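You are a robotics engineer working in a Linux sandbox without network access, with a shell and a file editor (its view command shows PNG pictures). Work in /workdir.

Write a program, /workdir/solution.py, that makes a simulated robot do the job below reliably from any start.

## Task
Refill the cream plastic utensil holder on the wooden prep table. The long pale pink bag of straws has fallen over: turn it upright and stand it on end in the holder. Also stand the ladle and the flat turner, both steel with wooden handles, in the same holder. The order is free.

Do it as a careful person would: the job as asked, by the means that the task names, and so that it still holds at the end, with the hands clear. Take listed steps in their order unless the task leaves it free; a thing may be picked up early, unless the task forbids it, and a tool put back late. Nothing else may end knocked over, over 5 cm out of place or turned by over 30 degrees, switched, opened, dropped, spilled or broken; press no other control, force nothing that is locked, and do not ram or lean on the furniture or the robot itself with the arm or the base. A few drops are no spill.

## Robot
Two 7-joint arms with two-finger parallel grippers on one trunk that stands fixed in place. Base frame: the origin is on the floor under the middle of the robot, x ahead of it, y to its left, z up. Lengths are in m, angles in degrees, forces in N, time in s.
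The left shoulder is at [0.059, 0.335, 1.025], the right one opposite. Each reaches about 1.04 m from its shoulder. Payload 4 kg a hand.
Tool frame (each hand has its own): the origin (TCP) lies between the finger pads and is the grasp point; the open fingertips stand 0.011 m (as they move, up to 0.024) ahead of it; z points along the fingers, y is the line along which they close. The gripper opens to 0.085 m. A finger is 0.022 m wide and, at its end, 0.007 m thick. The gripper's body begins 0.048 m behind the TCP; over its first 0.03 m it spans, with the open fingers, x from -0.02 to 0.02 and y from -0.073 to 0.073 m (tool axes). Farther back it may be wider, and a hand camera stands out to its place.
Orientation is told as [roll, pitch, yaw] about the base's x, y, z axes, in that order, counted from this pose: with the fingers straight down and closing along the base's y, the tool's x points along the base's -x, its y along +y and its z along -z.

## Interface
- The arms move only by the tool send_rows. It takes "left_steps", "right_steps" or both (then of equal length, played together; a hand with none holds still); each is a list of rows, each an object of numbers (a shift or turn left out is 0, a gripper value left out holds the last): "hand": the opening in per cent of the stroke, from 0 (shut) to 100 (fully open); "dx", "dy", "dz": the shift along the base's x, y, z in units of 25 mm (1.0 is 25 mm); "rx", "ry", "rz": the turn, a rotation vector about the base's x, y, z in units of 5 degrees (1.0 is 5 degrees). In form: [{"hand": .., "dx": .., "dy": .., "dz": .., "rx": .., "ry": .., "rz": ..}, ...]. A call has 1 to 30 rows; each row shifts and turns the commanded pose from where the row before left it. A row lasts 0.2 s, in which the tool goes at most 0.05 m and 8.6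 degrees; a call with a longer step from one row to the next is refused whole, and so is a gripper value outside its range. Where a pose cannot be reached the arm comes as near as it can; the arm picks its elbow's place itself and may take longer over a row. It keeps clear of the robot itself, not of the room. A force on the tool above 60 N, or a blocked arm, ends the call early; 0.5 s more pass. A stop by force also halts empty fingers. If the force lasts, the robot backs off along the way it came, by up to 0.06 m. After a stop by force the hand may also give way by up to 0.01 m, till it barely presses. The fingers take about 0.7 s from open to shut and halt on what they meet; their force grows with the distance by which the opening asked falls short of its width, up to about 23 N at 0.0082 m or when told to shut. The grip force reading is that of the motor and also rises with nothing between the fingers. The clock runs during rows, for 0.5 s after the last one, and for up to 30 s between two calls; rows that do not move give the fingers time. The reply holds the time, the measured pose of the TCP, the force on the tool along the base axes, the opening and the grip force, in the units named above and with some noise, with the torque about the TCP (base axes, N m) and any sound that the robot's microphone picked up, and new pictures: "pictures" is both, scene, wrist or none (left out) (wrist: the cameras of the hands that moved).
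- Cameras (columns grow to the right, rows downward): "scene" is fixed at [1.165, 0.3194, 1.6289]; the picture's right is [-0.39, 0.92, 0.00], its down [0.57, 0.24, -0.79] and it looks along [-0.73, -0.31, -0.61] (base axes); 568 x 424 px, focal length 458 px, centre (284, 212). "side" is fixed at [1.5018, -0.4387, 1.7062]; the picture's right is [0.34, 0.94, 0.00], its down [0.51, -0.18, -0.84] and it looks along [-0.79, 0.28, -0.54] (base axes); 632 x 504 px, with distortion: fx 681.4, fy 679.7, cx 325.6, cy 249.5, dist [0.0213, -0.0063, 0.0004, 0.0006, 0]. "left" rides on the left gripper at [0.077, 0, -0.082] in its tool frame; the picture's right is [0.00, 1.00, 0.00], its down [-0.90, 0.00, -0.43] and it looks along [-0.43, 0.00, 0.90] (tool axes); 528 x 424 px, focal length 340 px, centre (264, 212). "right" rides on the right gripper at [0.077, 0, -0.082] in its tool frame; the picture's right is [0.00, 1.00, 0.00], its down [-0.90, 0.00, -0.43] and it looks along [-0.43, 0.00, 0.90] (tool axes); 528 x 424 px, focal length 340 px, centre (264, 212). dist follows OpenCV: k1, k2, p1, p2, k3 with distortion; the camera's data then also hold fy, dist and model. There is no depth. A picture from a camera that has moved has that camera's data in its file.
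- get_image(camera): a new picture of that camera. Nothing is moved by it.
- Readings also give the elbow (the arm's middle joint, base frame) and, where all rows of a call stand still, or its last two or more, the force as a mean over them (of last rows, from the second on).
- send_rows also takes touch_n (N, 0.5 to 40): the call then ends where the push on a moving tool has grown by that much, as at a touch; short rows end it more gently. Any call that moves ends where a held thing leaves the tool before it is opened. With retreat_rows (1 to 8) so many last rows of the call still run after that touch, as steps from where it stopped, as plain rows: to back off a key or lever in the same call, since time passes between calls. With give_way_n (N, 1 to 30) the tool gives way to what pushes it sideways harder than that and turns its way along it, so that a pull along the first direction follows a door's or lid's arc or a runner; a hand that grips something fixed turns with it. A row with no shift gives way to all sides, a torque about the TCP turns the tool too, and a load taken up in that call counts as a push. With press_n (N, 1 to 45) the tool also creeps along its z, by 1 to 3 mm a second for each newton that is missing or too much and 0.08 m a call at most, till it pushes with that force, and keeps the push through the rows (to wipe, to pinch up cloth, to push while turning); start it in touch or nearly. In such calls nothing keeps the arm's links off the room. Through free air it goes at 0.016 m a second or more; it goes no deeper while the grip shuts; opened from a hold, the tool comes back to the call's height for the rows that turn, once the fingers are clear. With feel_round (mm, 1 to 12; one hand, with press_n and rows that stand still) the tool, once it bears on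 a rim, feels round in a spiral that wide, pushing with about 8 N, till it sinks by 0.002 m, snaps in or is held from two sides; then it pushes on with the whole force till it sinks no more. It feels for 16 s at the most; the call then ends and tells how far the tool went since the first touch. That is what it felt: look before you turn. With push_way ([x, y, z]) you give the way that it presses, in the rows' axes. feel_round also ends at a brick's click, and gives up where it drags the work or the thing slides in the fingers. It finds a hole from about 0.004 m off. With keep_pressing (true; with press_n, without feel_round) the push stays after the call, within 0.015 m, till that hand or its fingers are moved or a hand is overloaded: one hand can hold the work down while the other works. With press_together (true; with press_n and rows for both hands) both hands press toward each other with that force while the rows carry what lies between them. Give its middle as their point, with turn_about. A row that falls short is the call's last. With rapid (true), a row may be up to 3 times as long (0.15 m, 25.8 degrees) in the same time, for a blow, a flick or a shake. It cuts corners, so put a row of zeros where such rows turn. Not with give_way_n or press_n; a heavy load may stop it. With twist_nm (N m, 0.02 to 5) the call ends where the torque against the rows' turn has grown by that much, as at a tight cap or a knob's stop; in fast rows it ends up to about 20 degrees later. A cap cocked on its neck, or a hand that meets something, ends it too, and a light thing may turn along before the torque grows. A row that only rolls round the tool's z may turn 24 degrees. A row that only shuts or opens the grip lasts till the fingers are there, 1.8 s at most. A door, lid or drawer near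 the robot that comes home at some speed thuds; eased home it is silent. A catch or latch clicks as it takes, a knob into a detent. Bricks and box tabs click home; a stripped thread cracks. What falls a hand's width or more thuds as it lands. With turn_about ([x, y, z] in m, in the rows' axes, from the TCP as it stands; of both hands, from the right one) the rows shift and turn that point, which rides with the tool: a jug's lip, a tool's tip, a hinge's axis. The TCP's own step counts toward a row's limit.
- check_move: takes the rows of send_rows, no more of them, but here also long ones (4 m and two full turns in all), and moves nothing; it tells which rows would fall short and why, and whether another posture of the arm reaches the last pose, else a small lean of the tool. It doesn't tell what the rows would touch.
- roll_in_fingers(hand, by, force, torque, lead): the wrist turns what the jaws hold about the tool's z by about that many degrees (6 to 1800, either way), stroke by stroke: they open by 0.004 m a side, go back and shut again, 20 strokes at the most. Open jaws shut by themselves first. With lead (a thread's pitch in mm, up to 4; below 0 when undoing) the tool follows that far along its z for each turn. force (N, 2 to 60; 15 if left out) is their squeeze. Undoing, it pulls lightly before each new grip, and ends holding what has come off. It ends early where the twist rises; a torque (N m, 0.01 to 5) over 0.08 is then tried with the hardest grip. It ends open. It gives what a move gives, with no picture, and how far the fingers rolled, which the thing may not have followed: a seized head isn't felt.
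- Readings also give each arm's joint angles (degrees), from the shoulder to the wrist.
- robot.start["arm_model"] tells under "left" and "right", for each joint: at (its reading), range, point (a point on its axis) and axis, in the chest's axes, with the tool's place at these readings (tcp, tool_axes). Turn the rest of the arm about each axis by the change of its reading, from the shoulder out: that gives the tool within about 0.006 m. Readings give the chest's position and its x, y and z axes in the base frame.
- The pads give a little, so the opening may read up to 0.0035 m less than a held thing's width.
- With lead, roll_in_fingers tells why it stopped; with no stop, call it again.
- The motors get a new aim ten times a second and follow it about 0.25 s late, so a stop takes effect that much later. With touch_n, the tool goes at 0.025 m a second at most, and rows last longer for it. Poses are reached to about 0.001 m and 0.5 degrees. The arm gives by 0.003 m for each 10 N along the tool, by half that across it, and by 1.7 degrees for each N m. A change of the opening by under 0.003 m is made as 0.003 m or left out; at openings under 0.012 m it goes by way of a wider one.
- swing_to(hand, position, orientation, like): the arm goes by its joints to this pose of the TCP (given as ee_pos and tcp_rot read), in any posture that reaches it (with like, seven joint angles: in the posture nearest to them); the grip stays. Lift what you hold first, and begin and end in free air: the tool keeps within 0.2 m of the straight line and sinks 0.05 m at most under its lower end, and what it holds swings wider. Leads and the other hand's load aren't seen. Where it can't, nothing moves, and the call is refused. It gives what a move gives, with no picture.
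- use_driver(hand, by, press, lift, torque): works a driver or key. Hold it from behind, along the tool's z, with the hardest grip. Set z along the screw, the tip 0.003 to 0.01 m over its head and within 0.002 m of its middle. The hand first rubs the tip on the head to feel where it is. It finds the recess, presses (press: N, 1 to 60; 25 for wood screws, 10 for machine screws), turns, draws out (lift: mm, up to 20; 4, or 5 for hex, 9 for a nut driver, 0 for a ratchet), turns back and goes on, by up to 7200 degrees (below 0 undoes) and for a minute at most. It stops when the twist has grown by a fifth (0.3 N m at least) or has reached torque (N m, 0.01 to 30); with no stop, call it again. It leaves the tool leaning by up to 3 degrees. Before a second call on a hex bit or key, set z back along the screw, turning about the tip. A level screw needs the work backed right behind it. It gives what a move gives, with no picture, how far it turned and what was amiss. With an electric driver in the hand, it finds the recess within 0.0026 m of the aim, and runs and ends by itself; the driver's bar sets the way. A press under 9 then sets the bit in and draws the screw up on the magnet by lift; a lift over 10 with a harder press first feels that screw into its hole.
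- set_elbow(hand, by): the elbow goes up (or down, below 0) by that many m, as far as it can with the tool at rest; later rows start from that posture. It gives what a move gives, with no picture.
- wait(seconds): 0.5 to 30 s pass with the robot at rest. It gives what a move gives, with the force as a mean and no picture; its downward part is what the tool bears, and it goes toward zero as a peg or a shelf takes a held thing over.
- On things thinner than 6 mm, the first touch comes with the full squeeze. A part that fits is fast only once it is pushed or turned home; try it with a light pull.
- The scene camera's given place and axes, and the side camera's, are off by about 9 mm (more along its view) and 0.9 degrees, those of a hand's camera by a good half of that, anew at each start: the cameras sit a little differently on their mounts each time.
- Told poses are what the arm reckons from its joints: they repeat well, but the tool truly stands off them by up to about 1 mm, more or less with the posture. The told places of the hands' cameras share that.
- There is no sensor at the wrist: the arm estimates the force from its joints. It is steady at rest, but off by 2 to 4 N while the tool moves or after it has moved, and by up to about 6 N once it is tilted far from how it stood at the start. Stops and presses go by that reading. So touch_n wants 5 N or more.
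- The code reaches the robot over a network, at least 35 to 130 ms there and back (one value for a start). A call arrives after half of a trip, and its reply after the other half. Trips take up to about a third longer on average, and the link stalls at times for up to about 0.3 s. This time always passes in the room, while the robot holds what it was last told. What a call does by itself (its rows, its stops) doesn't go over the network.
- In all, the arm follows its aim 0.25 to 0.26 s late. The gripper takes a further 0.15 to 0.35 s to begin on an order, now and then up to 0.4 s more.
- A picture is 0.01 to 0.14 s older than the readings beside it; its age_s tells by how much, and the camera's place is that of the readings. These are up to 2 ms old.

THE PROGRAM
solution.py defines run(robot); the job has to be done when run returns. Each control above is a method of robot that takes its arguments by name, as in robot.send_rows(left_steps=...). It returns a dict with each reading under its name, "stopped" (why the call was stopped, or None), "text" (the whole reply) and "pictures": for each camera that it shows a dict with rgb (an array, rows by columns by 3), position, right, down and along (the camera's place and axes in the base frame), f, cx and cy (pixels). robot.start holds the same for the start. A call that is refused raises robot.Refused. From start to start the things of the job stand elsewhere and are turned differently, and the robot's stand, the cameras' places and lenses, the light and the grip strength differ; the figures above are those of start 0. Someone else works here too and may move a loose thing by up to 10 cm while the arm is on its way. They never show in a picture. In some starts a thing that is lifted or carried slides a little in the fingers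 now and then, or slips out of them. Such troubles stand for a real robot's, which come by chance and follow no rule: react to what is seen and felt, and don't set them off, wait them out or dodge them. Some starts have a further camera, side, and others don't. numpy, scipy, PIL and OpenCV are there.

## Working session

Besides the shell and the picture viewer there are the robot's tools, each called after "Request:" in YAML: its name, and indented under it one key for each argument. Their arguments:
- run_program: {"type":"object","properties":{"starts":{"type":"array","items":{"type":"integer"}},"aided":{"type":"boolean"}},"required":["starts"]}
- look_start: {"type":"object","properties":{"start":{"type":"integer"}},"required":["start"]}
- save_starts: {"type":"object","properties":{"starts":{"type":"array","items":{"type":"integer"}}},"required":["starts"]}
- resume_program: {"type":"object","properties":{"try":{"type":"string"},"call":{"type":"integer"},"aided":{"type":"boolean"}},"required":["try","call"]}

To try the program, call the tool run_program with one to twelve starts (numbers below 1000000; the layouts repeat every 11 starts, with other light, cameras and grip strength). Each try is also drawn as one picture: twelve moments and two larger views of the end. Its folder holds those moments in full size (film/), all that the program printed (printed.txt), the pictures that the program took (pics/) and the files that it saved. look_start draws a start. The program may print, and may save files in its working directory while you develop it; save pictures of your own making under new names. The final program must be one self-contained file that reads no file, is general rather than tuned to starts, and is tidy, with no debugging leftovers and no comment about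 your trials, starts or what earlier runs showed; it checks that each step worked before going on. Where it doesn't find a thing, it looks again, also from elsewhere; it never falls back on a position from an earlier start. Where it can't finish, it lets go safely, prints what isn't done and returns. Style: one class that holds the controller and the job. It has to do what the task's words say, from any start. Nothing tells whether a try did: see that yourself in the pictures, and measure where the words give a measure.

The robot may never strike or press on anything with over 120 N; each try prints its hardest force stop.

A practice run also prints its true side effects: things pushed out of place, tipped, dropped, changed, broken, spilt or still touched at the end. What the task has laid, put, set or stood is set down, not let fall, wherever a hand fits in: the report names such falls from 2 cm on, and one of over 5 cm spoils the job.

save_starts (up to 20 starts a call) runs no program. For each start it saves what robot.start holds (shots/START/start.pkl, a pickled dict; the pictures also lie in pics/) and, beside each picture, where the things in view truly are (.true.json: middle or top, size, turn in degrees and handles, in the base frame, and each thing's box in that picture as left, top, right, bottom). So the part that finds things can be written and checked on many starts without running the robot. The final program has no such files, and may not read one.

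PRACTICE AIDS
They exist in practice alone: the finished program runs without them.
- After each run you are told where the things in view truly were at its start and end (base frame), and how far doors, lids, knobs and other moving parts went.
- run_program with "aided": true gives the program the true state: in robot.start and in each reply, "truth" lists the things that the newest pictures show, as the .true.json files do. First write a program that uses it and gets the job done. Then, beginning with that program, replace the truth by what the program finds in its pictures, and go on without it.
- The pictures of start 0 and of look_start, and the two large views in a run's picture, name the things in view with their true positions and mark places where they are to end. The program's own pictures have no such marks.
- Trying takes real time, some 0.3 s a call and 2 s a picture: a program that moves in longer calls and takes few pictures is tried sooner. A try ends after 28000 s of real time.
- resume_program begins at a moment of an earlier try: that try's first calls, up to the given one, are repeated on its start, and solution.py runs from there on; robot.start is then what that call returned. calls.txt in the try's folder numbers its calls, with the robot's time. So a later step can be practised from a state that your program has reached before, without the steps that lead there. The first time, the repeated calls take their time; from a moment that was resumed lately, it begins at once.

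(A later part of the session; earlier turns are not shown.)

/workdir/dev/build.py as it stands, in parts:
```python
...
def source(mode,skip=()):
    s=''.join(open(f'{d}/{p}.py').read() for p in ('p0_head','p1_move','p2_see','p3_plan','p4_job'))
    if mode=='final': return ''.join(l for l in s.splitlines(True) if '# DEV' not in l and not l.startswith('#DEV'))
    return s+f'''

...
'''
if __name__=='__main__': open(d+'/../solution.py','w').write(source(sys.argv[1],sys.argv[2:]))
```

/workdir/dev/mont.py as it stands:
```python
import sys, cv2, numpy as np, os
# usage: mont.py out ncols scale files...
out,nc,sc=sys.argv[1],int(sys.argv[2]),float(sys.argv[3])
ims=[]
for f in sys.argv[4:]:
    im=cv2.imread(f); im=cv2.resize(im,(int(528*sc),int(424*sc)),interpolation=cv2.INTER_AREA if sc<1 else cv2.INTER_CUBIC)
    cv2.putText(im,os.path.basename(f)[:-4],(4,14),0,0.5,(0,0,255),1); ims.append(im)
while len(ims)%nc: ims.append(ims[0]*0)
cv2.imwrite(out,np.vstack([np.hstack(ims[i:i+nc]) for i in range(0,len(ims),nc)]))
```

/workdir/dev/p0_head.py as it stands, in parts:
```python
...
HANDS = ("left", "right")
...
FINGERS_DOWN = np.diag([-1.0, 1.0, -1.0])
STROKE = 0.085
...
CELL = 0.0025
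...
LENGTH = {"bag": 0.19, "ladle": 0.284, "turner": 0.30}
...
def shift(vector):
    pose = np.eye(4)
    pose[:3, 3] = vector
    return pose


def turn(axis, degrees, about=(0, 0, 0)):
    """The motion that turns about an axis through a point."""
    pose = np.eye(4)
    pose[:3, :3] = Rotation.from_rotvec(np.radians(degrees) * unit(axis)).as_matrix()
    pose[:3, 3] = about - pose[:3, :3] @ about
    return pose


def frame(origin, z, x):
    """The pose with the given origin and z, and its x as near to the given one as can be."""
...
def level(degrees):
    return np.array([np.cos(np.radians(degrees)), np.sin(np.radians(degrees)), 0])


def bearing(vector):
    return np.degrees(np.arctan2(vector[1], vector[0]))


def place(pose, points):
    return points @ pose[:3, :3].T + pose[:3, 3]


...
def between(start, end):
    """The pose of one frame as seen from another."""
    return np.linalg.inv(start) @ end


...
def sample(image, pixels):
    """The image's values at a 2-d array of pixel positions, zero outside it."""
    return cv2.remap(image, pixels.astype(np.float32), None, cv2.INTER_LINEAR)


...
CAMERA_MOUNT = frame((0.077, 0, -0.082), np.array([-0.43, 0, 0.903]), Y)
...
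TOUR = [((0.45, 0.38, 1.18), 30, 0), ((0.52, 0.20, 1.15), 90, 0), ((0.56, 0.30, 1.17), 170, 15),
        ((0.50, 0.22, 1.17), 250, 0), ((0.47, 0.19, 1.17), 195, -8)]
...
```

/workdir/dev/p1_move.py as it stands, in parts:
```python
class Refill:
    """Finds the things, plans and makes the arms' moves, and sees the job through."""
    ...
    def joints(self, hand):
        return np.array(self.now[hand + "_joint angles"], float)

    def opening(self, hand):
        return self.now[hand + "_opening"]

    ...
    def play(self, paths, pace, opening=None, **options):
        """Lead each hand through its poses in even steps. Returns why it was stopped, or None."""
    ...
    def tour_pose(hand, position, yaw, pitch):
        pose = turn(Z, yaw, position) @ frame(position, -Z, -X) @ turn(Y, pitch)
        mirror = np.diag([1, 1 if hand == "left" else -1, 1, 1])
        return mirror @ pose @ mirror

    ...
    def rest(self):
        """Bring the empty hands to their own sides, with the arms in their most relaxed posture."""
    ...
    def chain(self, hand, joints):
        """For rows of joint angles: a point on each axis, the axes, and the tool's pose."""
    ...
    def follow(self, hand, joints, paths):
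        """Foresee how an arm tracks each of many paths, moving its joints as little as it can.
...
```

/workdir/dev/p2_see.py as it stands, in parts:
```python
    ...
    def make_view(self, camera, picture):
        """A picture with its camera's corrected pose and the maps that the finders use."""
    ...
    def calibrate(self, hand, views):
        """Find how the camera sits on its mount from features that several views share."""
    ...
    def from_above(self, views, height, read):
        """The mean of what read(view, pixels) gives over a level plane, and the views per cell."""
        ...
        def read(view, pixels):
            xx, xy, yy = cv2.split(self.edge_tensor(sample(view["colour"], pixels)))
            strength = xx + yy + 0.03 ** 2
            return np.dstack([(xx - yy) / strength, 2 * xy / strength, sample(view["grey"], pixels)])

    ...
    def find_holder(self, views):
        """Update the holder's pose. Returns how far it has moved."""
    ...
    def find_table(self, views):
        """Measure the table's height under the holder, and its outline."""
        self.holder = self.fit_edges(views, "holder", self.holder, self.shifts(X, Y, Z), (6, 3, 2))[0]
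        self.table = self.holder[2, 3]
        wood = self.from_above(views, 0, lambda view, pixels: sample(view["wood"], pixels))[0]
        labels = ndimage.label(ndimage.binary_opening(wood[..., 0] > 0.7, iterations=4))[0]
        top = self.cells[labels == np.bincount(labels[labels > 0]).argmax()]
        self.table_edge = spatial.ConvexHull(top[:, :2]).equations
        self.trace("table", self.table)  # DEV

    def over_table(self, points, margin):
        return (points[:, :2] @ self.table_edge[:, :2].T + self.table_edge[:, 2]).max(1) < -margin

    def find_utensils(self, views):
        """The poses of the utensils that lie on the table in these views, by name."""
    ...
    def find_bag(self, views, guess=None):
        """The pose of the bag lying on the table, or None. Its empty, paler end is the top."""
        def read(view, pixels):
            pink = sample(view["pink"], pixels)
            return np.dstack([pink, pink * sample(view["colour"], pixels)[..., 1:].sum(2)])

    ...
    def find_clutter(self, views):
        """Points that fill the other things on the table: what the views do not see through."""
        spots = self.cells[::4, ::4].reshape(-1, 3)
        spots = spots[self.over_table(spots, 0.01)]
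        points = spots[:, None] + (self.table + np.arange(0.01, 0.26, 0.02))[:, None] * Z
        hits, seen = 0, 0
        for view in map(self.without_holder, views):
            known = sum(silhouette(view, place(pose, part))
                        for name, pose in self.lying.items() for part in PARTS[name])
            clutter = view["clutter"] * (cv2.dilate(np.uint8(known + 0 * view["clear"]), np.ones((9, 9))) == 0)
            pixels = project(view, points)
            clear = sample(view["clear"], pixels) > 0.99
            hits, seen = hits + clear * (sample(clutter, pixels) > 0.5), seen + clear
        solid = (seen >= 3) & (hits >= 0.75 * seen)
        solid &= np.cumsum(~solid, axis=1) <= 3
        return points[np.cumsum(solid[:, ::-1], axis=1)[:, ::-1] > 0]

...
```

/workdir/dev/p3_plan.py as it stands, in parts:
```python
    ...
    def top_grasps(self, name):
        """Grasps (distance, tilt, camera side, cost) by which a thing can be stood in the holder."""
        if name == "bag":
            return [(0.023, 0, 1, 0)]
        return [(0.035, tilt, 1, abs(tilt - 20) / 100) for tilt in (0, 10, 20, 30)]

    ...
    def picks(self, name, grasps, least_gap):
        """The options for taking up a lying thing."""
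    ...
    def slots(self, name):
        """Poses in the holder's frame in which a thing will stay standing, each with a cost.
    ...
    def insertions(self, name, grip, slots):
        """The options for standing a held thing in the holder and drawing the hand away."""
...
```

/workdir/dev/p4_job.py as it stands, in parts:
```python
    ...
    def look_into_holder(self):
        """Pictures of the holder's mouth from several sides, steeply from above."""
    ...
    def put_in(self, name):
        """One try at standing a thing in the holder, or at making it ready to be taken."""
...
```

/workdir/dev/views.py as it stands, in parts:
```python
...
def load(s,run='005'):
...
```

```bash
cd /workdir/dev && cat > fake.py <<'E'
"""Offline helpers: load the dev build, a kinematic fake robot, truth poses."""
import pickle, json, sys, time, glob
sys.path.insert(0,'/workdir/dev'); import build
exec(build.source('dev'))
class Refused(Exception): pass
class Fake:
    Refused=Refused
    def __init__(self,s):
        self.start=pickle.load(open(f'/workdir/shots/{s}/start.pkl','rb')); self.calls=0; self.checks=0
    def _go(self,hand,rows):
        j=self.job; pose=j.pose(hand); path=[]; op=j.opening(hand)
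        for r in rows:
            new=shift(pose[:3,3]+0.025*np.array([r.get(k,0) for k in ('dx','dy','dz')]))
            new[:3,:3]=Rotation.from_rotvec(np.radians(5)*np.array([r.get(k,0.) for k in ('rx','ry','rz')])).as_matrix()@pose[:3,:3]
            path.append(new); pose=new
            if 'hand' in r: op=r['hand']/100*STROKE
        q,room,_=j.follow(hand,j.joints(hand)[None],np.array(path)[None])
        return q[0],room[0],pose,op
    def check_move(self,**k):
        self.checks+=1
        (key,rows),=k.items()
        assert len(rows)<=30
        return {'text':'fall short' if self._go(key[:-6],rows)[1]<0 else 'ok'}
    def state(self,hand,q):
        _,_,p,R=self.job.chain(hand,q[None])
        return {hand+'_ee_pos':p[0],hand+'_tcp_rot':Rotation.from_matrix(R[0]@FINGERS_DOWN).as_euler('xyz',True),hand+'_joint angles':q}
    def send_rows(self,**k):
        out={'stopped':None}
        for hand in HANDS:
            if hand+'_steps' in k:
                rows=k[hand+'_steps']; assert len(rows)<=30
                for r in rows:
                    assert np.linalg.norm([r.get(a,0) for a in ('dx','dy','dz')])<=2.0001 and np.linalg.norm([r.get(a,0) for a in ('rx','ry','rz')])<=1.72,r
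                q,room,pose,op=self._go(hand,rows)
                if room<0: print('   ROOM<0',hand,q.round())
                if op==0: op=0.002 if self.job.cur=='bag' else 0.018
                out.update(self.state(hand,q)); out[hand+'_opening']=op
        out['clock']=self.job.now['clock']+0.2*len(rows)+0.7
        return out
    def swing_to(self,hand,position,orientation,like):
        g=shift(position); g[:3,:3]=Rotation.from_euler('xyz',orientation,degrees=True).as_matrix()@FINGERS_DOWN
        q=self.job.follow(hand,np.array([like],float),np.array([[g,g,g]]))[0][0]
        return dict(self.state(hand,q),clock=self.job.now['clock']+np.abs(q-self.job.joints(hand)).max()/20)
def truth(s):
    T={}
    for f in sorted(glob.glob(f'/workdir/shots/{s}/pics/*.true.json')):
        for t in json.load(open(f))['things']: T[t['name']]=t
    return T
def true_poses(T):
    P={}
    h=T['utensil holder']; P['holder']=frame(np.r_[h['centre'][:2],0.78],Z,level(h['yaw']))
    for n in ('ladle','turner'):
        t=T[n]; a=-level(t['yaw']); P[n]=frame(np.r_[t['centre'][:2],0.784]-LENGTH[n]/2*a,a,Z)
    t=T['straw bag']; a=level(t['yaw']-90); P['bag']=frame(np.r_[t['centre'][:2],0.795]-0.095*a,a,Z)
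    return P
def true_clutter(T):
    pts=[]
    for n,t in T.items():
        if n in ('utensil holder','ladle','turner','straw bag'): continue
        sx,sy,sz=t['size']; g=np.mgrid[-sx/2:sx/2:0.01,-sy/2:sy/2:0.01,t['foot_top_z'][0]:t['foot_top_z'][1]+.005:0.02].reshape(3,-1).T
        if abs(sx-sy)<0.005: g=g[np.hypot(g[:,0],g[:,1])<sx/2]
        pts.append(place(shift(np.r_[t['centre'][:2],0])@turn(Z,t['yaw']),g))
    return np.concatenate(pts)
def make(s,verbose=False):
    r=Fake(s); j=Refill(r); r.job=j
    if not verbose: j.trace=lambda *a:None
    return j
E
cat > tsee.py <<'E'
from fake import *
for s in map(int,sys.argv[1:]):
    L=pickle.load(open(f'../runs/005_start{s}/log.pkl','rb')); j=make(s,len(sys.argv)==2); T=truth(s)
    j.hands_in_=j.hands_in
    t0=time.time(); V=[]
    for e in L:
        j.now['left_ee_pos']=[0,5,0]; j.now['right_ee_pos']=[0,-5,0]
        V.append(j.make_view(e['cam'],e['pic']))
    for h in HANDS: j.calibrate(h,[v for v in V if v['camera']==h])
    t1=time.time(); j.find_holder(V); j.find_table(V); t2=time.time()
    U=j.find_utensils(V); t3=time.time(); U['bag']=j.find_bag(V); j.lying={n:p for n,p in U.items() if p is not None}; C=j.find_clutter(V); t4=time.time()
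    P=true_poses(T)
    print(s,len(V),'holder',((j.holder[:2,3]-T['utensil holder']['centre'][:2])*1000).round(1),round((bearing(j.holder[:3,0])-T['utensil holder']['yaw']+90)%180-90,1),'z',j.table.round(4),np.diff([t0,t1,t2,t3,t4]).round(1),len(C))
    for n,p in U.items():
        if p is None: print('    ',n,None); continue
        top=shift(LENGTH[n]*Z); print('    ',n,(between(P[n]@top,p@top)[:3,3]*1000).round(1),round((bearing(p[:3,2])-bearing(P[n][:3,2])+180)%360-180,1),p[2,0].round(2))
    im=(j.from_above(V,0,lambda v,px:np.float32(sample(v['rgb'],px)))[0]).astype(np.uint8).copy()
    for p in C[np.argsort(C[:,2])]:
        k=int((p[2]-0.78)/0.25*255); cv2.circle(im,(int((p[1]+0.8)/CELL),int((p[0]-0.25)/CELL)),1,(0,k,255-k),-1)
    cv2.imwrite(f'o{s}.png',im[:,:,::-1])
E
time python3 tsee.py 0 2 4 5 6 9 && python3 mont.py m.png 2 1 o0.png o2.png o4.png o5.png o6.png o9.png
```

```text
0 12 holder [-0.5  1. ] -0.2 z 0.7816 [1.3 1.2 3.1 0.2] 2103
     ladle [ 1.6  1.2 -0.8] -0.0 1.0
     turner [ 1.6  1.3 -0.1] -0.0 1.0
     bag [ 1.6 -2.3 -3.4] 0.5 1.0
2 12 holder [-0.  -1.1] 0.3 z 0.78 [1.1 1.1 3.2 0.2] 951
     turner [ 0.  -1.7 -0.7] 0.6 1.0
     ladle [ 0.  -0.3  0.2] -0.0 1.0
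     bag [ 0.  -2.  -1.5] 0.9 1.0
4 12 holder [ 1.  -0.3] 0.2 z 0.7807 [1.2 1.2 3.1 0.2] 1916
     ladle [ 0.7 -0.9  0.7] -0.3 1.0
     turner [ 0.7 -2.2  0.9] 0.2 1.0
     bag [ 0.7 -2.1 -3.9] 0.3 1.0
5 12 holder [ 0.9 -0.6] -0.5 z 0.7802 [1.3 1.2 3.2 0.2] 2179
     turner [ 0.2 -1.1 -0.3] 0.1 1.0
     ladle [ 0.2 -0.2  1.3] 0.4 1.0
     bag [ 0.2 -1.9 -3.1] 0.5 1.0
6 12 holder [-0.5  3.4] 0.8 z 0.7798 [1.  1.2 2.9 0.1] 760
     ladle [-0.2 -1.2 -1.5] -0.0 1.0
     turner [-0.2  1.   1.3] -0.3 1.0
     bag [-0.2 -2.7  0.4] 0.6 1.0
9 12 holder [ 1. -1.] -0.1 z 0.7791 [1.  1.1 3.  0.1] 315
     turner [-0.9  0.7 -0.2] 0.2 1.0
     ladle [-0.9 -1.7 -0.8] -0.1 1.0
     bag [-0.9 -1.5 -4.1] 0.6 1.0
real	0m34.672s
user	0m36.422s
sys	0m1.755s
```

View /workdir/dev/m.png

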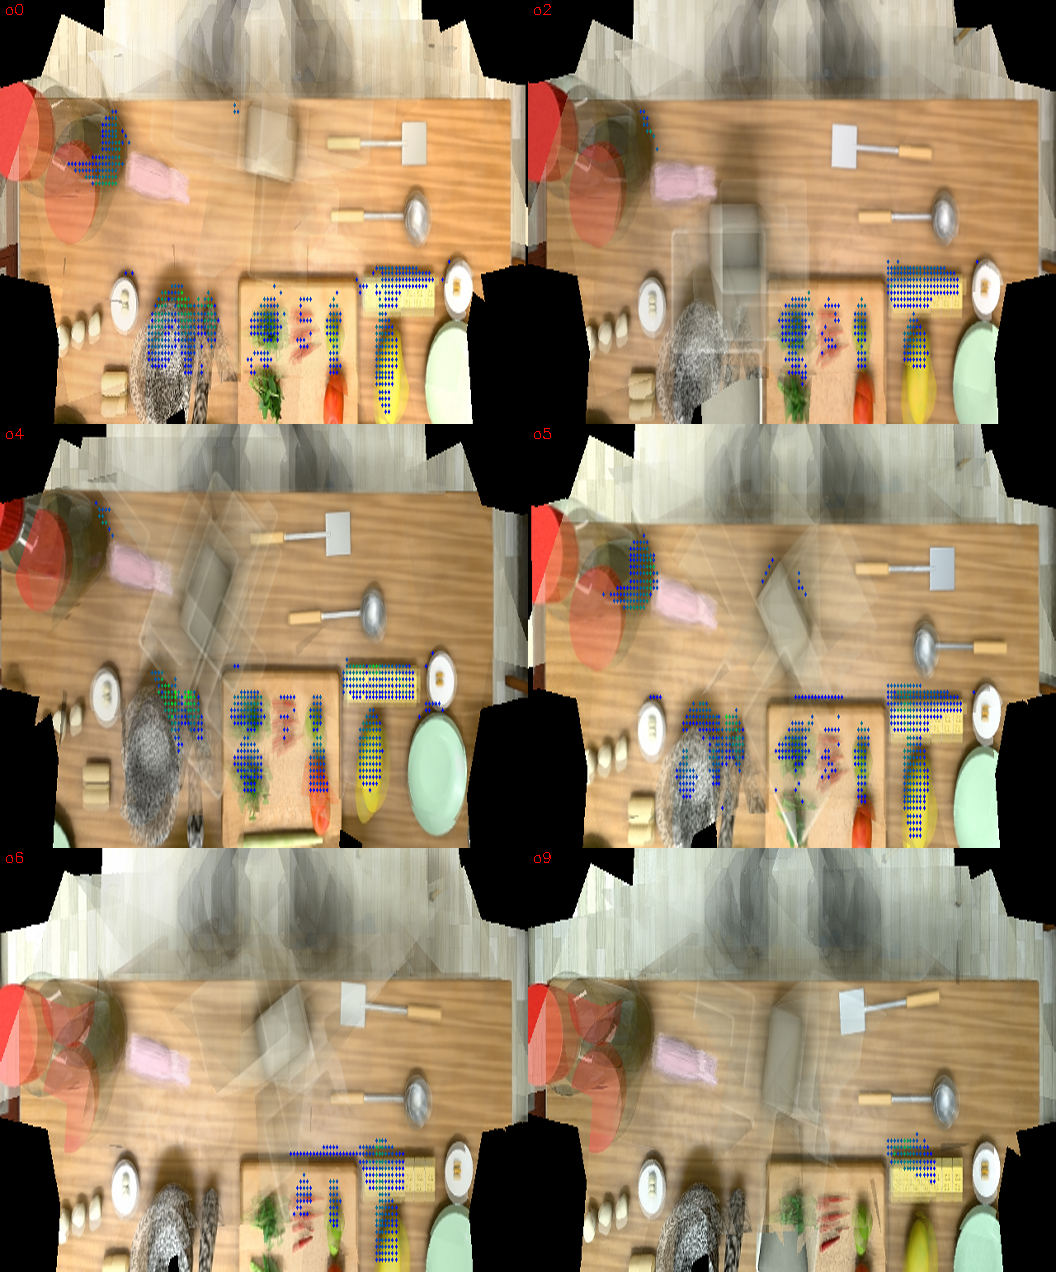

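```bash
cd /workdir/dev && cat > tmask.py <<'E'
from fake import *
s=int(sys.argv[1]); key=sys.argv[2]
L=pickle.load(open(f'../runs/005_start{s}/log.pkl','rb')); j=make(s); ims=[]
for e in L:
    if e['cam']!='right': continue
    j.now['left_ee_pos']=[0,5,0]; j.now['right_ee_pos']=[0,-5,0]
    v=j.make_view(e['cam'],e['pic']); im=v['rgb'].copy(); m=v[key]*v['clear']>0.5; im[m]=im[m]*0.5+[0,0,127]; im[v['clear']==0]//=2; ims.append(im)
cv2.imwrite('m.png',np.vstack([np.hstack(ims[:3]),np.hstack(ims[3:6])])[:,:,::-1])
E
python3 tmask.py 6 clutter
```

```text
(no output)
```

View /workdir/dev/m.png

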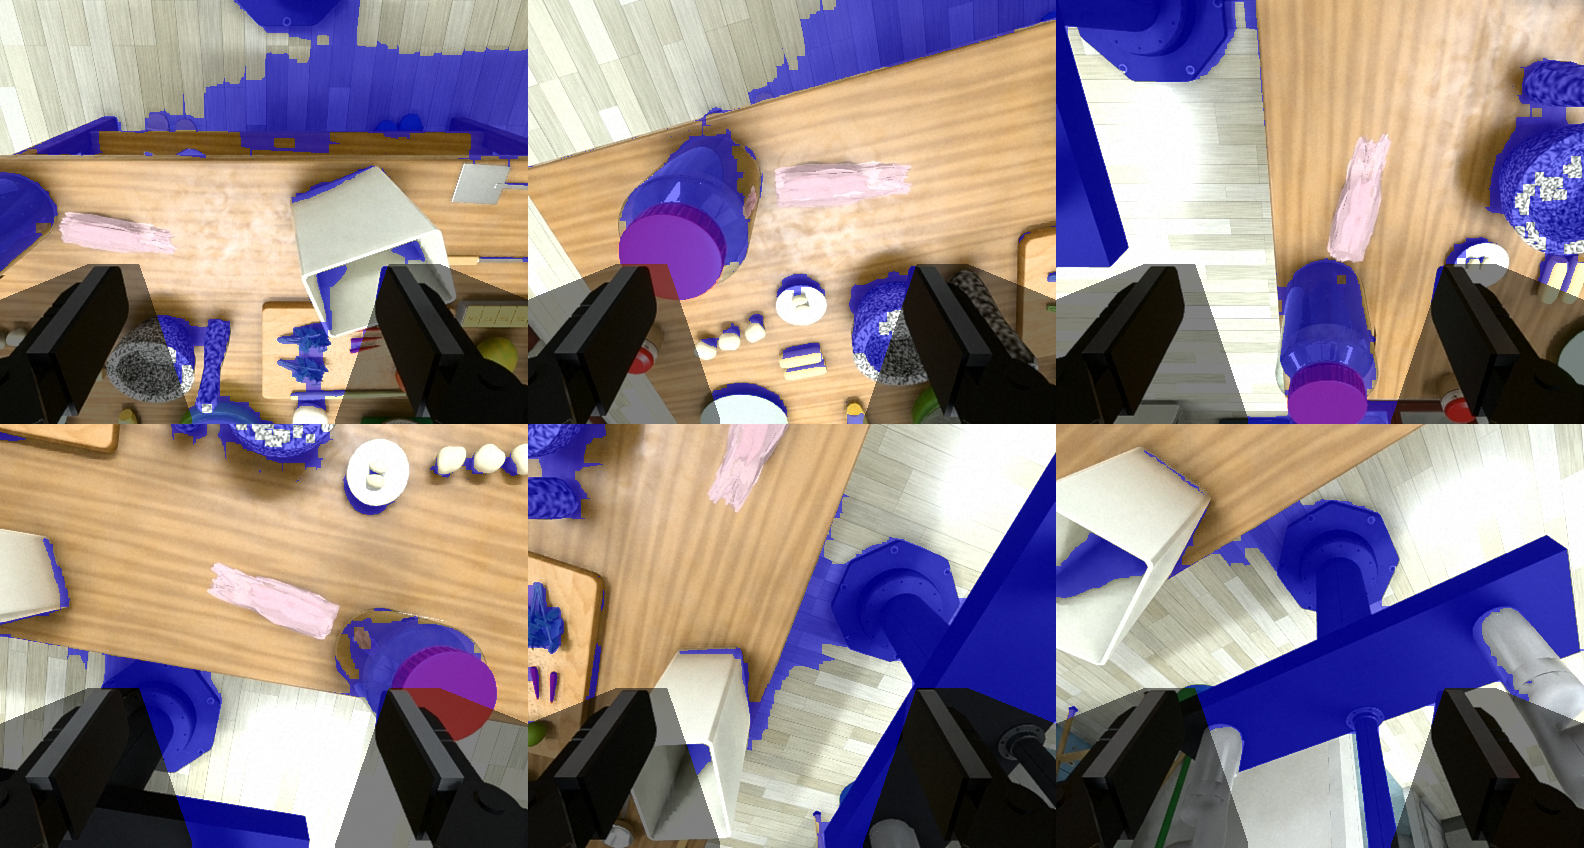

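```bash
cd /workdir/dev && python3 - <<'E'
s=open('p2_see.py').read()
s=s.replace("""        self.table_edge = spatial.ConvexHull(top[:, :2]).equations
""","""        corners = cv2.boxPoints(cv2.minAreaRect(np.float32(top[:, :2])))
        self.table_edge = spatial.ConvexHull(corners).equations
""")
open('p2_see.py','w').write(s)
s=open('tsee.py').read()
s=s.replace("    cv2.imwrite(f'o{s}.png'","    im[~j.over_table(j.cells.reshape(-1,3),0).reshape(im.shape[:2])]//=2\n    cv2.imwrite(f'o{s}.png'")
open('tsee.py','w').write(s)
E
python3 tsee.py 0 2 4 5 6 9 >/dev/null && python3 -c "
import cv2,numpy as np
I=[cv2.imread(f'o{s}.png') for s in (0,2,4,5,6,9)]
cv2.imwrite('m.png',np.vstack([np.hstack(I[i:i+2]) for i in (0,2,4)]))"
```

```text
(no output)
```

View /workdir/dev/m.png

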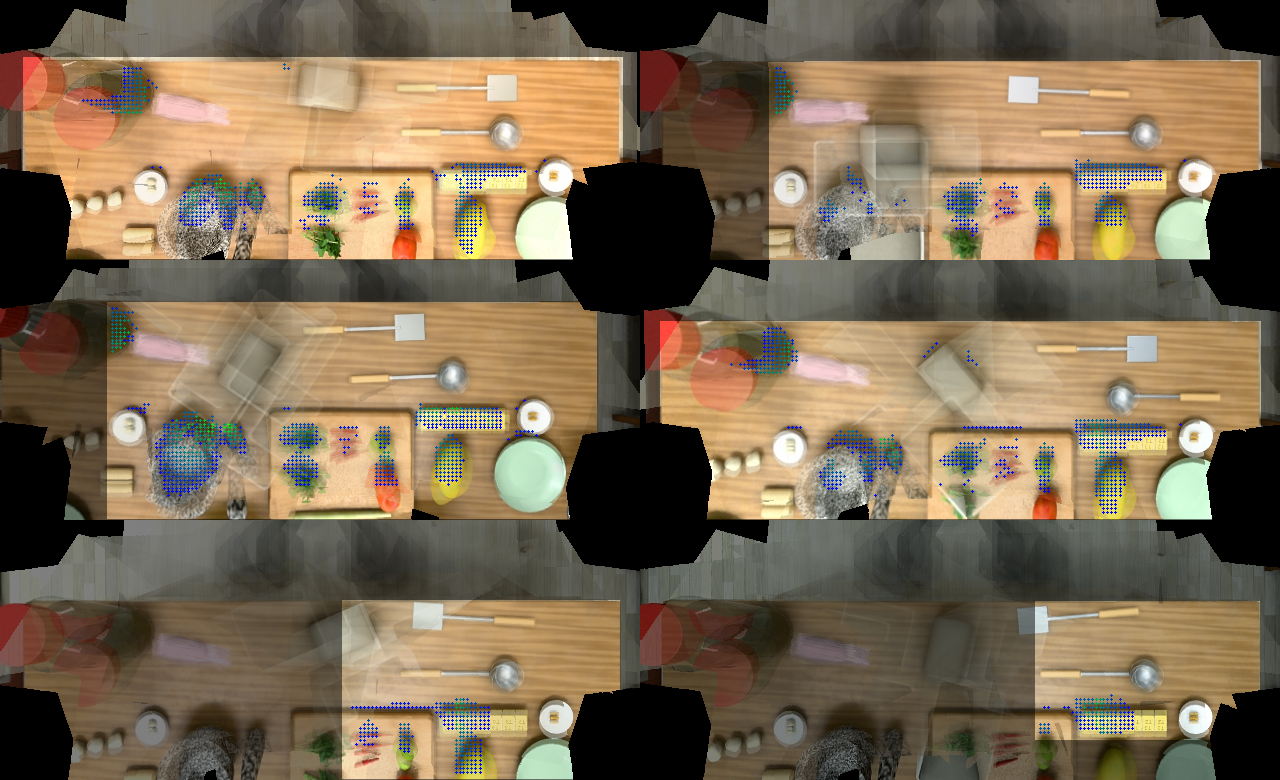

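```bash
cd /workdir/dev && python3 - <<'E'
s=open('p2_see.py').read()
s=s.replace("""        wood = self.from_above(views, 0, lambda view, pixels: sample(view["wood"], pixels))[0]
        labels = ndimage.label(ndimage.binary_opening(wood[..., 0] > 0.7, iterations=4))[0]
        top = self.cells[labels == np.bincount(labels[labels > 0]).argmax()]
""","""        wood, count = self.from_above(map(self.without_holder, views), 0,
                                      lambda view, pixels: sample(view["wood"], pixels))
        top = self.cells[ndimage.binary_opening((wood[..., 0] > 0.7) & (count > 1), iterations=8)]
""")
s=s.replace("""        solid = (seen >= 3) & (hits >= 0.75 * seen)
        solid &= np.cumsum(~solid, axis=1) <= 3
""","""        solid = (seen > 0) & (hits >= 0.75 * seen)
        solid &= (np.cumsum(~solid, axis=1) <= 3) & (solid & (seen >= 3)).any(1)[:, None]
""")
open('p2_see.py','w').write(s)
E
python3 tsee.py 0 2 4 5 6 9 >/dev/null && python3 -c "
import cv2,numpy as np
I=[cv2.imread(f'o{s}.png') for s in (0,2,4,5,6,9)]
cv2.imwrite('m.png',np.vstack([np.hstack(I[i:i+2]) for i in (0,2,4)]))"
```

```text
(no output)
```

View /workdir/dev/m.png

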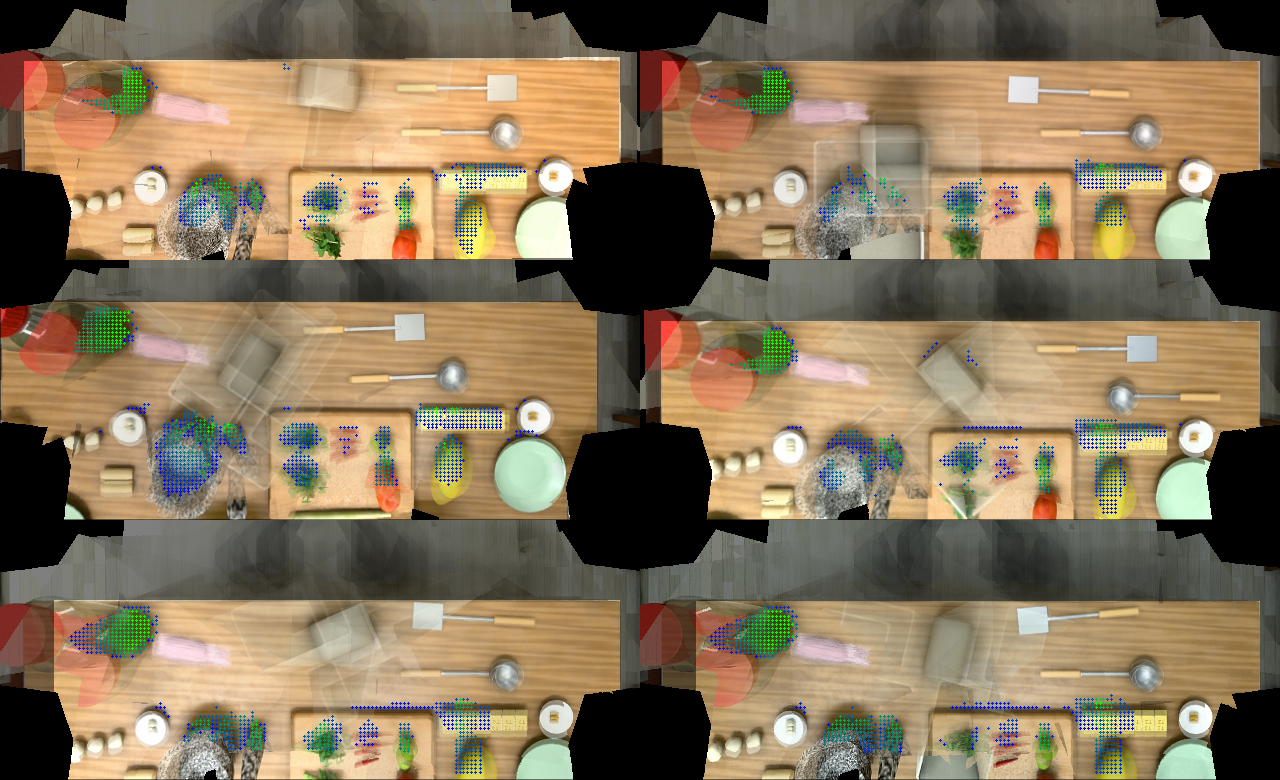

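```bash
cd /workdir/dev && cat > tplan.py <<'E'
from fake import *
import traceback
def setup(s,verbose):
    j=make(s,verbose); T=truth(s); P=true_poses(T)
    j.holder=P.pop('holder'); j.lying=P; j.clutter=true_clutter(T)
    edge=j.holder[0,3]-0.09 if 0 else 0.40
    j.table_edge=spatial.ConvexHull(np.array([[edge,-.7],[edge,.7],[1.2,.7],[1.2,-.7]])).equations
    j.look=lambda c:None; j.look_again=lambda n,h:0; j.find_holder=lambda v:0
    j.find_in_hand=lambda v,n,h,g:g; j.bag_offset=lambda h,v:0*Z; j.find_bag_in_air=lambda v,c:np.empty((0,3))
    j.check_standing=lambda n,v:True
    def look_in():
        j.make_view=None
        j.look=lambda h:{'pose':j.pose(h)@CAMERA_MOUNT}
        v=Refill.look_into_holder(j); j.look=lambda c:None
        if len(v)<2: print('   only',len(v),'views into the holder')
        return v
    j.look_into_holder=look_in
    choose=j.choose
    def ch(ways,name):
        w=choose(ways,name)
        print('  ',name,len(ways),None if w is None else (w['hand'],round(w['cost'],2),w.get('shape'),'head',round(bearing(w['end'][:3,2])),'tilt',round(np.degrees(np.arccos(-w['end'][2,2]))),(w['slot'][:3,3] if 'slot' in w else place(w['laid'],LENGTH[name]/2*Z)-place(j.lying[name],LENGTH[name]/2*Z)).round(3).tolist(),w['slot'][:3,2].round(2).tolist() if 'slot' in w else round(bearing(w['laid'][:3,2])-bearing(j.lying[name][:3,2]))))
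        return w
    j.choose=ch
    return j
def job(j):
    j.rest()
    for position,yaw,pitch in TOUR[1:]: j.play({h:[j.tour_pose(h,position,yaw,pitch)] for h in HANDS},0.9)
    for n in LENGTH:
        j.cur=n
        for k in range(3):
            if n in j.lying:
                try: j.put_in(n)
                except RuntimeError as e: print('   TROUBLE',n,e); j.holding=None; j.rest(); break
    j.rest()
if __name__=='__main__':
    for s in map(int,sys.argv[1:]):
        t=time.process_time(); print('start',s); j=setup(s,len(sys.argv)==2); job(j)
        print('   clock',round(j.now['clock']),'cpu',round(time.process_time()-t,1),'checks',j.robot.checks,list(j.standing))
E
time python3 tplan.py 0
```

```text
start 0Traceback (most recent call last):
  File "/workdir/dev/tplan.py", line 37, in <module>
    t=time.process_time(); print('start',s); j=setup(s,len(sys.argv)==2); job(j)
                                               ~~~~~^^^^^^^^^^^^^^^^^^^^
  File "/workdir/dev/tplan.py", line 5, in setup
    j.holder=P.pop('holder'); j.lying=P; j.clutter=true_clutter(T)
                                                   ~~~~~~~~~~~~^^^
  File "/workdir/dev/fake.py", line 63, in true_clutter
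    return np.concatenate(pts)
           ~~~~~~~~~~~~~~^^^^^
ValueError: need at least one array to concatenate

real	0m0.432s
user	0m0.564s
sys	0m0.059s
```

```bash
cd /workdir/dev && python3 - <<'E'
s=open('fake.py').read()
a=s.index('def true_clutter'); b=s.index('def make(')
s=s[:a]+'''def true_clutter(T):
    bag=np.array(T['straw bag']['centre']); c=bag-0.175*level(T['straw bag']['yaw']-90)
    g=np.mgrid[-.065:.065:0.01,-.065:.065:0.01,.79:.99:0.02].reshape(3,-1).T; g=g[np.hypot(g[:,0],g[:,1])<.064]+[c[0],c[1],0]
    m=np.mgrid[.68:.8:0.01,-.36:-.14:0.01,.79:.88:0.02].reshape(3,-1).T
    b=np.mgrid[.68:.8:0.01,-.08:.55:0.01,.79:.82:0.02].reshape(3,-1).T
    return np.r_[g,m,b]
'''+s[b:]
open('fake.py','w').write(s)
E
time python3 tplan.py 0
```

```text
start 0
19 way right 0.489 (0.023, 0, 1) heading 82.0 [0.03  0.    0.018]
   bag 6 ('right', np.float64(0.49), (0.023, 0, 1), 'head', 82, 'tilt', 35, [0.03, 0.0, 0.018], [0.09, 0.0, 1.0])
23   moved right [ 0.54  -0.239  1.058] [23. 34. 20. 60. -5. 98. 74.] 0.085
24   moved right [ 0.54  -0.239  0.928] [ 22.  31.  18.  89. -10.  62.  77.] 0.085
26   moved right [ 0.54  -0.239  0.838] [ 21.  38.  16.  95. -13.  49.  80.] 0.085
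28   felt right [ 0.54  -0.239  0.808] [-0. -0. -0.] [0.0, 0.0, 0.0]
29   grip right 0 0.002 0.0
32   moved right [ 0.54  -0.239  1.058] [22. 25. 19. 73. -8. 83. 75.] 0.002
35   moved right [0.477 0.065 1.218] [ 34.  20.   9.  60. -33.  81.  56.] 0.002
39   moved right [0.477 0.065 1.013] [ 32.  24.   5.  94. -41.  48.  78.] 0.002
39 outside 0 0
42   felt right [0.477 0.065 0.968] [-0. -0. -0.] [0.0, 0.0, 0.0]
43   grip right 0.012 0.012 0.0
44   moved right [0.477 0.065 0.986] [ 31.  26.   3.  96. -44.  45.  82.] 0.012
45   grip right 0.03 0.03 0.0
47   moved right [0.477 0.065 1.018] [ 32.  23.   5.  93. -41.  49.  77.] 0.03
48   moved right [0.477 0.065 1.148] [ 34.  19.   8.  75. -33.  68.  63.] 0.085
   ladle 0 None
   ladle 0 None
64 way left 0.247 (0.085, 0, 1) heading 0.0 [0.58  0.372 0.784]
   ladle 180 ('left', np.float64(0.25), (0.085, 0, 1), 'head', 0, 'tilt', 0, [0.0, 0.03, 0.0], 0)
67   moved left [0.58  0.285 1.056] [ 5. 30. -0. 65.  0. 85. 85.] 0.085
69   moved left [0.58  0.285 0.926] [ 5. 35. -0. 81.  0. 64. 85.] 0.045
70   moved left [0.58  0.285 0.836] [ 5. 41. -0. 88.  0. 51. 85.] 0.045
72   felt left [0.58  0.285 0.806] [-0.  0. -0.] [0.0, 0.0, 0.0]
73   grip left 0 0.018 0.1
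76   moved left [0.58  0.285 1.056] [ 5. 30. -0. 65.  0. 85. 85.] 0.018
77   moved left [0.58  0.315 1.056] [ 2. 29.  0. 65. -0. 85. 89.] 0.018
79   moved left [0.58  0.315 0.856] [ 2. 39.  0. 87. -0. 54. 89.] 0.018
82   felt left [0.58  0.315 0.806] [-0.  0. -0.] [0.0, 0.0, 0.0]
83   grip left 0.045 0.045 0.1
85   moved left [0.58  0.315 1.056] [ 2. 29.  0. 65. -0. 85. 89.] 0.045
   ladle 0 None
   ladle 0 None
97 way left 0.248 (0.085, 0, 1) heading 0.0 [0.58  0.342 0.784]
   ladle 180 ('left', np.float64(0.25), (0.085, 0, 1), 'head', 0, 'tilt', 0, [0.0, -0.03, 0.0], 0)
99   moved left [0.58  0.315 1.056] [ 1. 29.  0. 65. -0. 85. 89.] 0.085
101   moved left [0.58  0.315 0.926] [ 1. 34. -0. 81.  0. 64. 88.] 0.045
103   moved left [0.58  0.315 0.836] [ 1. 41. -0. 88.  0. 51. 88.] 0.045
105   felt left [0.58  0.315 0.806] [-0.  0. -0.] [0.0, 0.0, 0.0]
106   grip left 0 0.018 0.1
108   moved left [0.58  0.315 1.056] [ 1. 29.  0. 65. -0. 85. 89.] 0.018
109   moved left [0.58  0.285 1.056] [ 5. 30. -0. 65.  0. 85. 85.] 0.018
112   moved left [0.58  0.285 0.856] [ 5. 39. -0. 86.  0. 54. 85.] 0.018
115   felt left [0.58  0.285 0.806] [-0.  0. -0.] [0.0, 0.0, 0.0]
116   grip left 0.045 0.045 0.1
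118   moved left [0.58  0.285 1.056] [ 5. 30. -0. 65.  0. 85. 85.] 0.045
   ladle 0 None
   ladle 0 None
129 way left 0.247 (0.085, 0, 1) heading 0.0 [0.58  0.372 0.784]
   ladle 180 ('left', np.float64(0.25), (0.085, 0, 1), 'head', 0, 'tilt', 0, [0.0, 0.03, 0.0], 0)
132   moved left [0.58  0.285 1.056] [ 7. 30.  4. 65. -2. 86. 87.] 0.085
134   moved left [0.58  0.285 0.926] [ 7. 34.  4. 81. -2. 64. 87.] 0.045
135   moved left [0.58  0.285 0.836] [ 7. 41.  3. 88. -3. 51. 87.] 0.045
137   felt left [0.58  0.285 0.806] [-0.  0. -0.] [0.0, 0.0, 0.0]
138   grip left 0 0.018 0.1
141   moved left [0.58  0.285 1.056] [ 7. 30.  4. 65. -2. 86. 87.] 0.018
142   moved left [0.58  0.315 1.056] [ 4. 29.  4. 65. -2. 85. 90.] 0.018
144   moved left [0.58  0.315 0.856] [ 4. 39.  4. 87. -3. 54. 91.] 0.018
147   felt left [0.58  0.315 0.806] [-0.  0. -0.] [0.0, 0.0, 0.0]
148   grip left 0.045 0.045 0.1
150   moved left [0.58  0.315 1.056] [ 4. 29.  4. 65. -2. 85. 90.] 0.045
   turner 0 None
   turner 0 None
162 way left 0.23 (0.085, 0, 1) heading 0.0 [0.47  0.37  0.784]
   turner 180 ('left', np.float64(0.23), (0.085, 0, 1), 'head', 0, 'tilt', 0, [0.0, 0.03, 0.0], 0)
164   moved left [0.47  0.275 1.056] [ 6. 15. -2. 87.  1. 78. 82.] 0.085
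166   moved left [0.47  0.275 0.926] [  6.  22.  -2. 103.   1.  55.  82.] 0.045
168   moved left [0.47  0.275 0.836] [  6.  31.  -2. 110.   2.  40.  81.] 0.045
170   felt left [0.47  0.275 0.806] [-0. -0. -0.] [0.0, 0.0, 0.0]
171   grip left 0 0.018 0.1
173   moved left [0.47  0.275 1.056] [ 6. 15. -2. 87.  1. 78. 82.] 0.018
174   moved left [0.47  0.305 1.056] [ 2. 14. -1. 88.  0. 78. 86.] 0.018
177   moved left [0.47  0.305 0.856] [  3.  28.  -1. 109.   1.  43.  86.] 0.018
180   felt left [0.47  0.305 0.806] [-0. -0. -0.] [0.0, 0.0, 0.0]
180   grip left 0.045 0.045 0.1
183   moved left [0.47  0.305 1.056] [ 2. 14. -1. 88.  0. 78. 86.] 0.045
   turner 0 None
   turner 0 None
194 way left 0.23 (0.085, 0, 1) heading 0.0 [0.47  0.4   0.784]
   turner 180 ('left', np.float64(0.23), (0.085, 0, 1), 'head', 0, 'tilt', 0, [0.0, 0.03, 0.0], 0)
197   moved left [0.47  0.305 1.056] [ 2. 14. -1. 88.  0. 78. 86.] 0.085
198   moved left [0.47  0.305 0.926] [  2.  21.  -1. 104.   1.  55.  86.] 0.045
200   moved left [0.47  0.305 0.836] [  2.  30.  -1. 110.   1.  39.  86.] 0.045
202   felt left [0.47  0.305 0.806] [-0. -0. -0.] [0.0, 0.0, 0.0]
203   grip left 0 0.018 0.1
206   moved left [0.47  0.305 1.056] [ 2. 14. -1. 88.  0. 78. 86.] 0.018
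207   moved left [0.47  0.335 1.056] [-1. 14. -0. 88.  0. 78. 91.] 0.018
209   moved left [0.47  0.335 0.856] [ -1.  28.  -0. 109.   0.  43.  91.] 0.018
212   felt left [0.47  0.335 0.806] [-0.  0. -0.] [0.0, 0.0, 0.0]
213   grip left 0.045 0.045 0.1
215   moved left [0.47  0.335 1.056] [-1. 14. -0. 88.  0. 78. 91.] 0.045
   turner 0 None
   turner 0 None
226 way left 0.23 (0.085, 0, 1) heading 0.0 [0.47  0.37  0.784]
   turner 180 ('left', np.float64(0.23), (0.085, 0, 1), 'head', 0, 'tilt', 0, [0.0, -0.03, 0.0], 0)
229   moved left [0.47  0.335 1.056] [-1. 14. -0. 88.  0. 78. 91.] 0.085
231   moved left [0.47  0.335 0.926] [ -1.  21.  -0. 104.   0.  55.  91.] 0.045
232   moved left [0.47  0.335 0.836] [ -1.  30.  -0. 111.   0.  39.  91.] 0.045
234   felt left [0.47  0.335 0.806] [-0.  0. -0.] [0.0, 0.0, 0.0]
235   grip left 0 0.018 0.1
238   moved left [0.47  0.335 1.056] [-1. 14. -0. 88.  0. 78. 91.] 0.018
239   moved left [0.47  0.305 1.056] [ 2. 14. -1. 88.  0. 78. 86.] 0.018
241   moved left [0.47  0.305 0.856] [  2.  28.  -1. 109.   1.  43.  86.] 0.018
244   felt left [0.47  0.305 0.806] [-0. -0. -0.] [0.0, 0.0, 0.0]
245   grip left 0.045 0.045 0.1
247   moved left [0.47  0.305 1.056] [ 2. 14. -1. 88.  0. 78. 86.] 0.045
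   clock 255 cpu 10.6 checks 75 ['bag']
real	0m11.125s
user	0m11.257s
sys	0m0.059s
```

```bash
cd /workdir/dev && cat > t1.py <<'E'
from tplan import *
j=setup(0,False); j.rest()
j.standing['bag']=j.slots('bag')[0][0]; del j.lying['bag']
for n in ('ladle','turner'):
    sl=j.slots(n)
    for p,c in sl[:10]: print(n,p[:3,3].round(3),p[:3,2].round(2),p[:3,0].round(2),round(c,2))
    pk=j.picks(n,j.top_grasps(n),0.012)
    for poses,c,no in pk:
        print(no['shape'],round(c,2),poses[1][:3,3].round(3),poses[1][:3,2].round(2),poses[1][:3,0].round(2))
        ins=j.insertions(n,no['grip'],sl)
        print('  ins',len(ins),[(round(bearing(p[1][:3,2])),round(np.degrees(np.arcsin(-p[1][2,2]))),round(p[1][2,0],1)) for p,c,_ in ins])
E
python3 t1.py
```

```text
ladle [-0.029 -0.005  0.009] [0.   0.22 0.97] [ 0.    0.97 -0.22] 0.4
ladle [-0.029  0.011  0.001] [0.   0.14 0.99] [-0.   -0.99  0.14] 0.0
ladle [-0.024 -0.005  0.009] [-0.06  0.22  0.97] [-0.25  0.94 -0.22] 0.55
ladle [-0.034  0.01   0.001] [-0.04  0.13  0.99] [ 0.26 -0.96  0.14] 0.15
ladle [-0.034 -0.005  0.009] [0.06 0.22 0.97] [ 0.25  0.94 -0.22] 0.55
ladle [-0.024  0.01   0.001] [0.04 0.13 0.99] [-0.26 -0.96  0.14] 0.15
ladle [-0.024 -0.003  0.009] [-0.11  0.19  0.97] [-0.49  0.84 -0.22] 1.1
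ladle [-0.034  0.011  0.001] [-0.07  0.12  0.99] [ 0.5  -0.86  0.14] 0.3
ladle [-0.034 -0.003  0.009] [0.11 0.19 0.97] [ 0.49  0.84 -0.22] 0.7
ladle [-0.024  0.011  0.001] [0.07 0.12 0.99] [-0.5  -0.86  0.14] 0.3
(0.035, 10, 1) 0.1 [0.58  0.231 0.808] [ 0.    0.17 -0.98] [-0.   -0.98 -0.17]
  ins 20 [(-8, -3, np.float64(1.0)), (172, 18, np.float64(1.0)), (7, -3, np.float64(1.0)), (-173, 18, np.float64(1.0)), (-23, -3, np.float64(1.0)), (157, 18, np.float64(1.0)), (22, -3, np.float64(1.0)), (-158, 18, np.float64(1.0)), (-38, -3, np.float64(1.0)), (142, 18, np.float64(1.0)), (172, -3, np.float64(1.0)), (-8, 18, np.float64(1.0)), (-173, -3, np.float64(1.0)), (7, 18, np.float64(1.0)), (157, -3, np.float64(1.0)), (-23, 18, np.float64(1.0)), (-158, -3, np.float64(1.0)), (22, 18, np.float64(1.0)), (142, -3, np.float64(1.0)), (-38, 18, np.float64(1.0))]
(0.035, 0, 1) 0.2 [0.58  0.235 0.806] [ 0.  0. -1.] [-0. -1.  0.]
  ins 16 [(-8, -13, np.float64(1.0)), (172, 8, np.float64(1.0)), (7, -13, np.float64(1.0)), (-173, 8, np.float64(1.0)), (-23, -13, np.float64(1.0)), (157, 8, np.float64(1.0)), (22, -13, np.float64(1.0)), (-38, -13, np.float64(1.0)), (172, -13, np.float64(1.0)), (-8, 8, np.float64(1.0)), (-173, -13, np.float64(1.0)), (7, 8, np.float64(1.0)), (157, -13, np.float64(1.0)), (-23, 8, np.float64(1.0)), (-158, -13, np.float64(1.0)), (142, -13, np.float64(1.0))]
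turner [-0.029  0.019  0.004] [0.   0.1  0.99] [ 0.    0.99 -0.1 ] 0.0
turner [-0.029  0.019  0.004] [0.   0.1  0.99] [-0.   -0.99  0.1 ] 0.0
turner [-0.029  0.018  0.004] [-0.03  0.1   0.99] [-0.26  0.96 -0.1 ] 0.15
turner [-0.029  0.018  0.004] [-0.03  0.1   0.99] [ 0.26 -0.96  0.1 ] 0.15
turner [-0.029  0.018  0.004] [0.03 0.1  0.99] [ 0.26  0.96 -0.1 ] 0.15
turner [-0.029  0.018  0.004] [0.03 0.1  0.99] [-0.26 -0.96  0.1 ] 0.15
turner [-0.024  0.018  0.004] [-0.05  0.09  0.99] [-0.5   0.86 -0.1 ] 0.3
turner [-0.024  0.018  0.004] [-0.05  0.09  0.99] [ 0.5  -0.86  0.1 ] 0.5
turner [-0.024  0.018  0.004] [0.05 0.09 0.99] [ 0.5   0.86 -0.1 ] 0.3
turner [-0.024  0.018  0.004] [0.05 0.09 0.99] [-0.5  -0.86  0.1 ] 0.5
(0.035, 0, 1) 0.2 [0.47  0.225 0.806] [ 0.  0. -1.] [-0. -1.  0.]
  ins 20 [(-8, -6, np.float64(1.0)), (172, 6, np.float64(1.0)), (7, -6, np.float64(1.0)), (-173, 6, np.float64(1.0)), (-23, -6, np.float64(1.0)), (157, 6, np.float64(1.0)), (22, -6, np.float64(1.0)), (-158, 6, np.float64(1.0)), (-38, -6, np.float64(1.0)), (142, 6, np.float64(1.0)), (172, -6, np.float64(1.0)), (-8, 6, np.float64(1.0)), (-173, -6, np.float64(1.0)), (7, 6, np.float64(1.0)), (157, -6, np.float64(1.0)), (-23, 6, np.float64(1.0)), (-158, -6, np.float64(1.0)), (22, 6, np.float64(1.0)), (142, -6, np.float64(1.0)), (-38, 6, np.float64(1.0))]
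```

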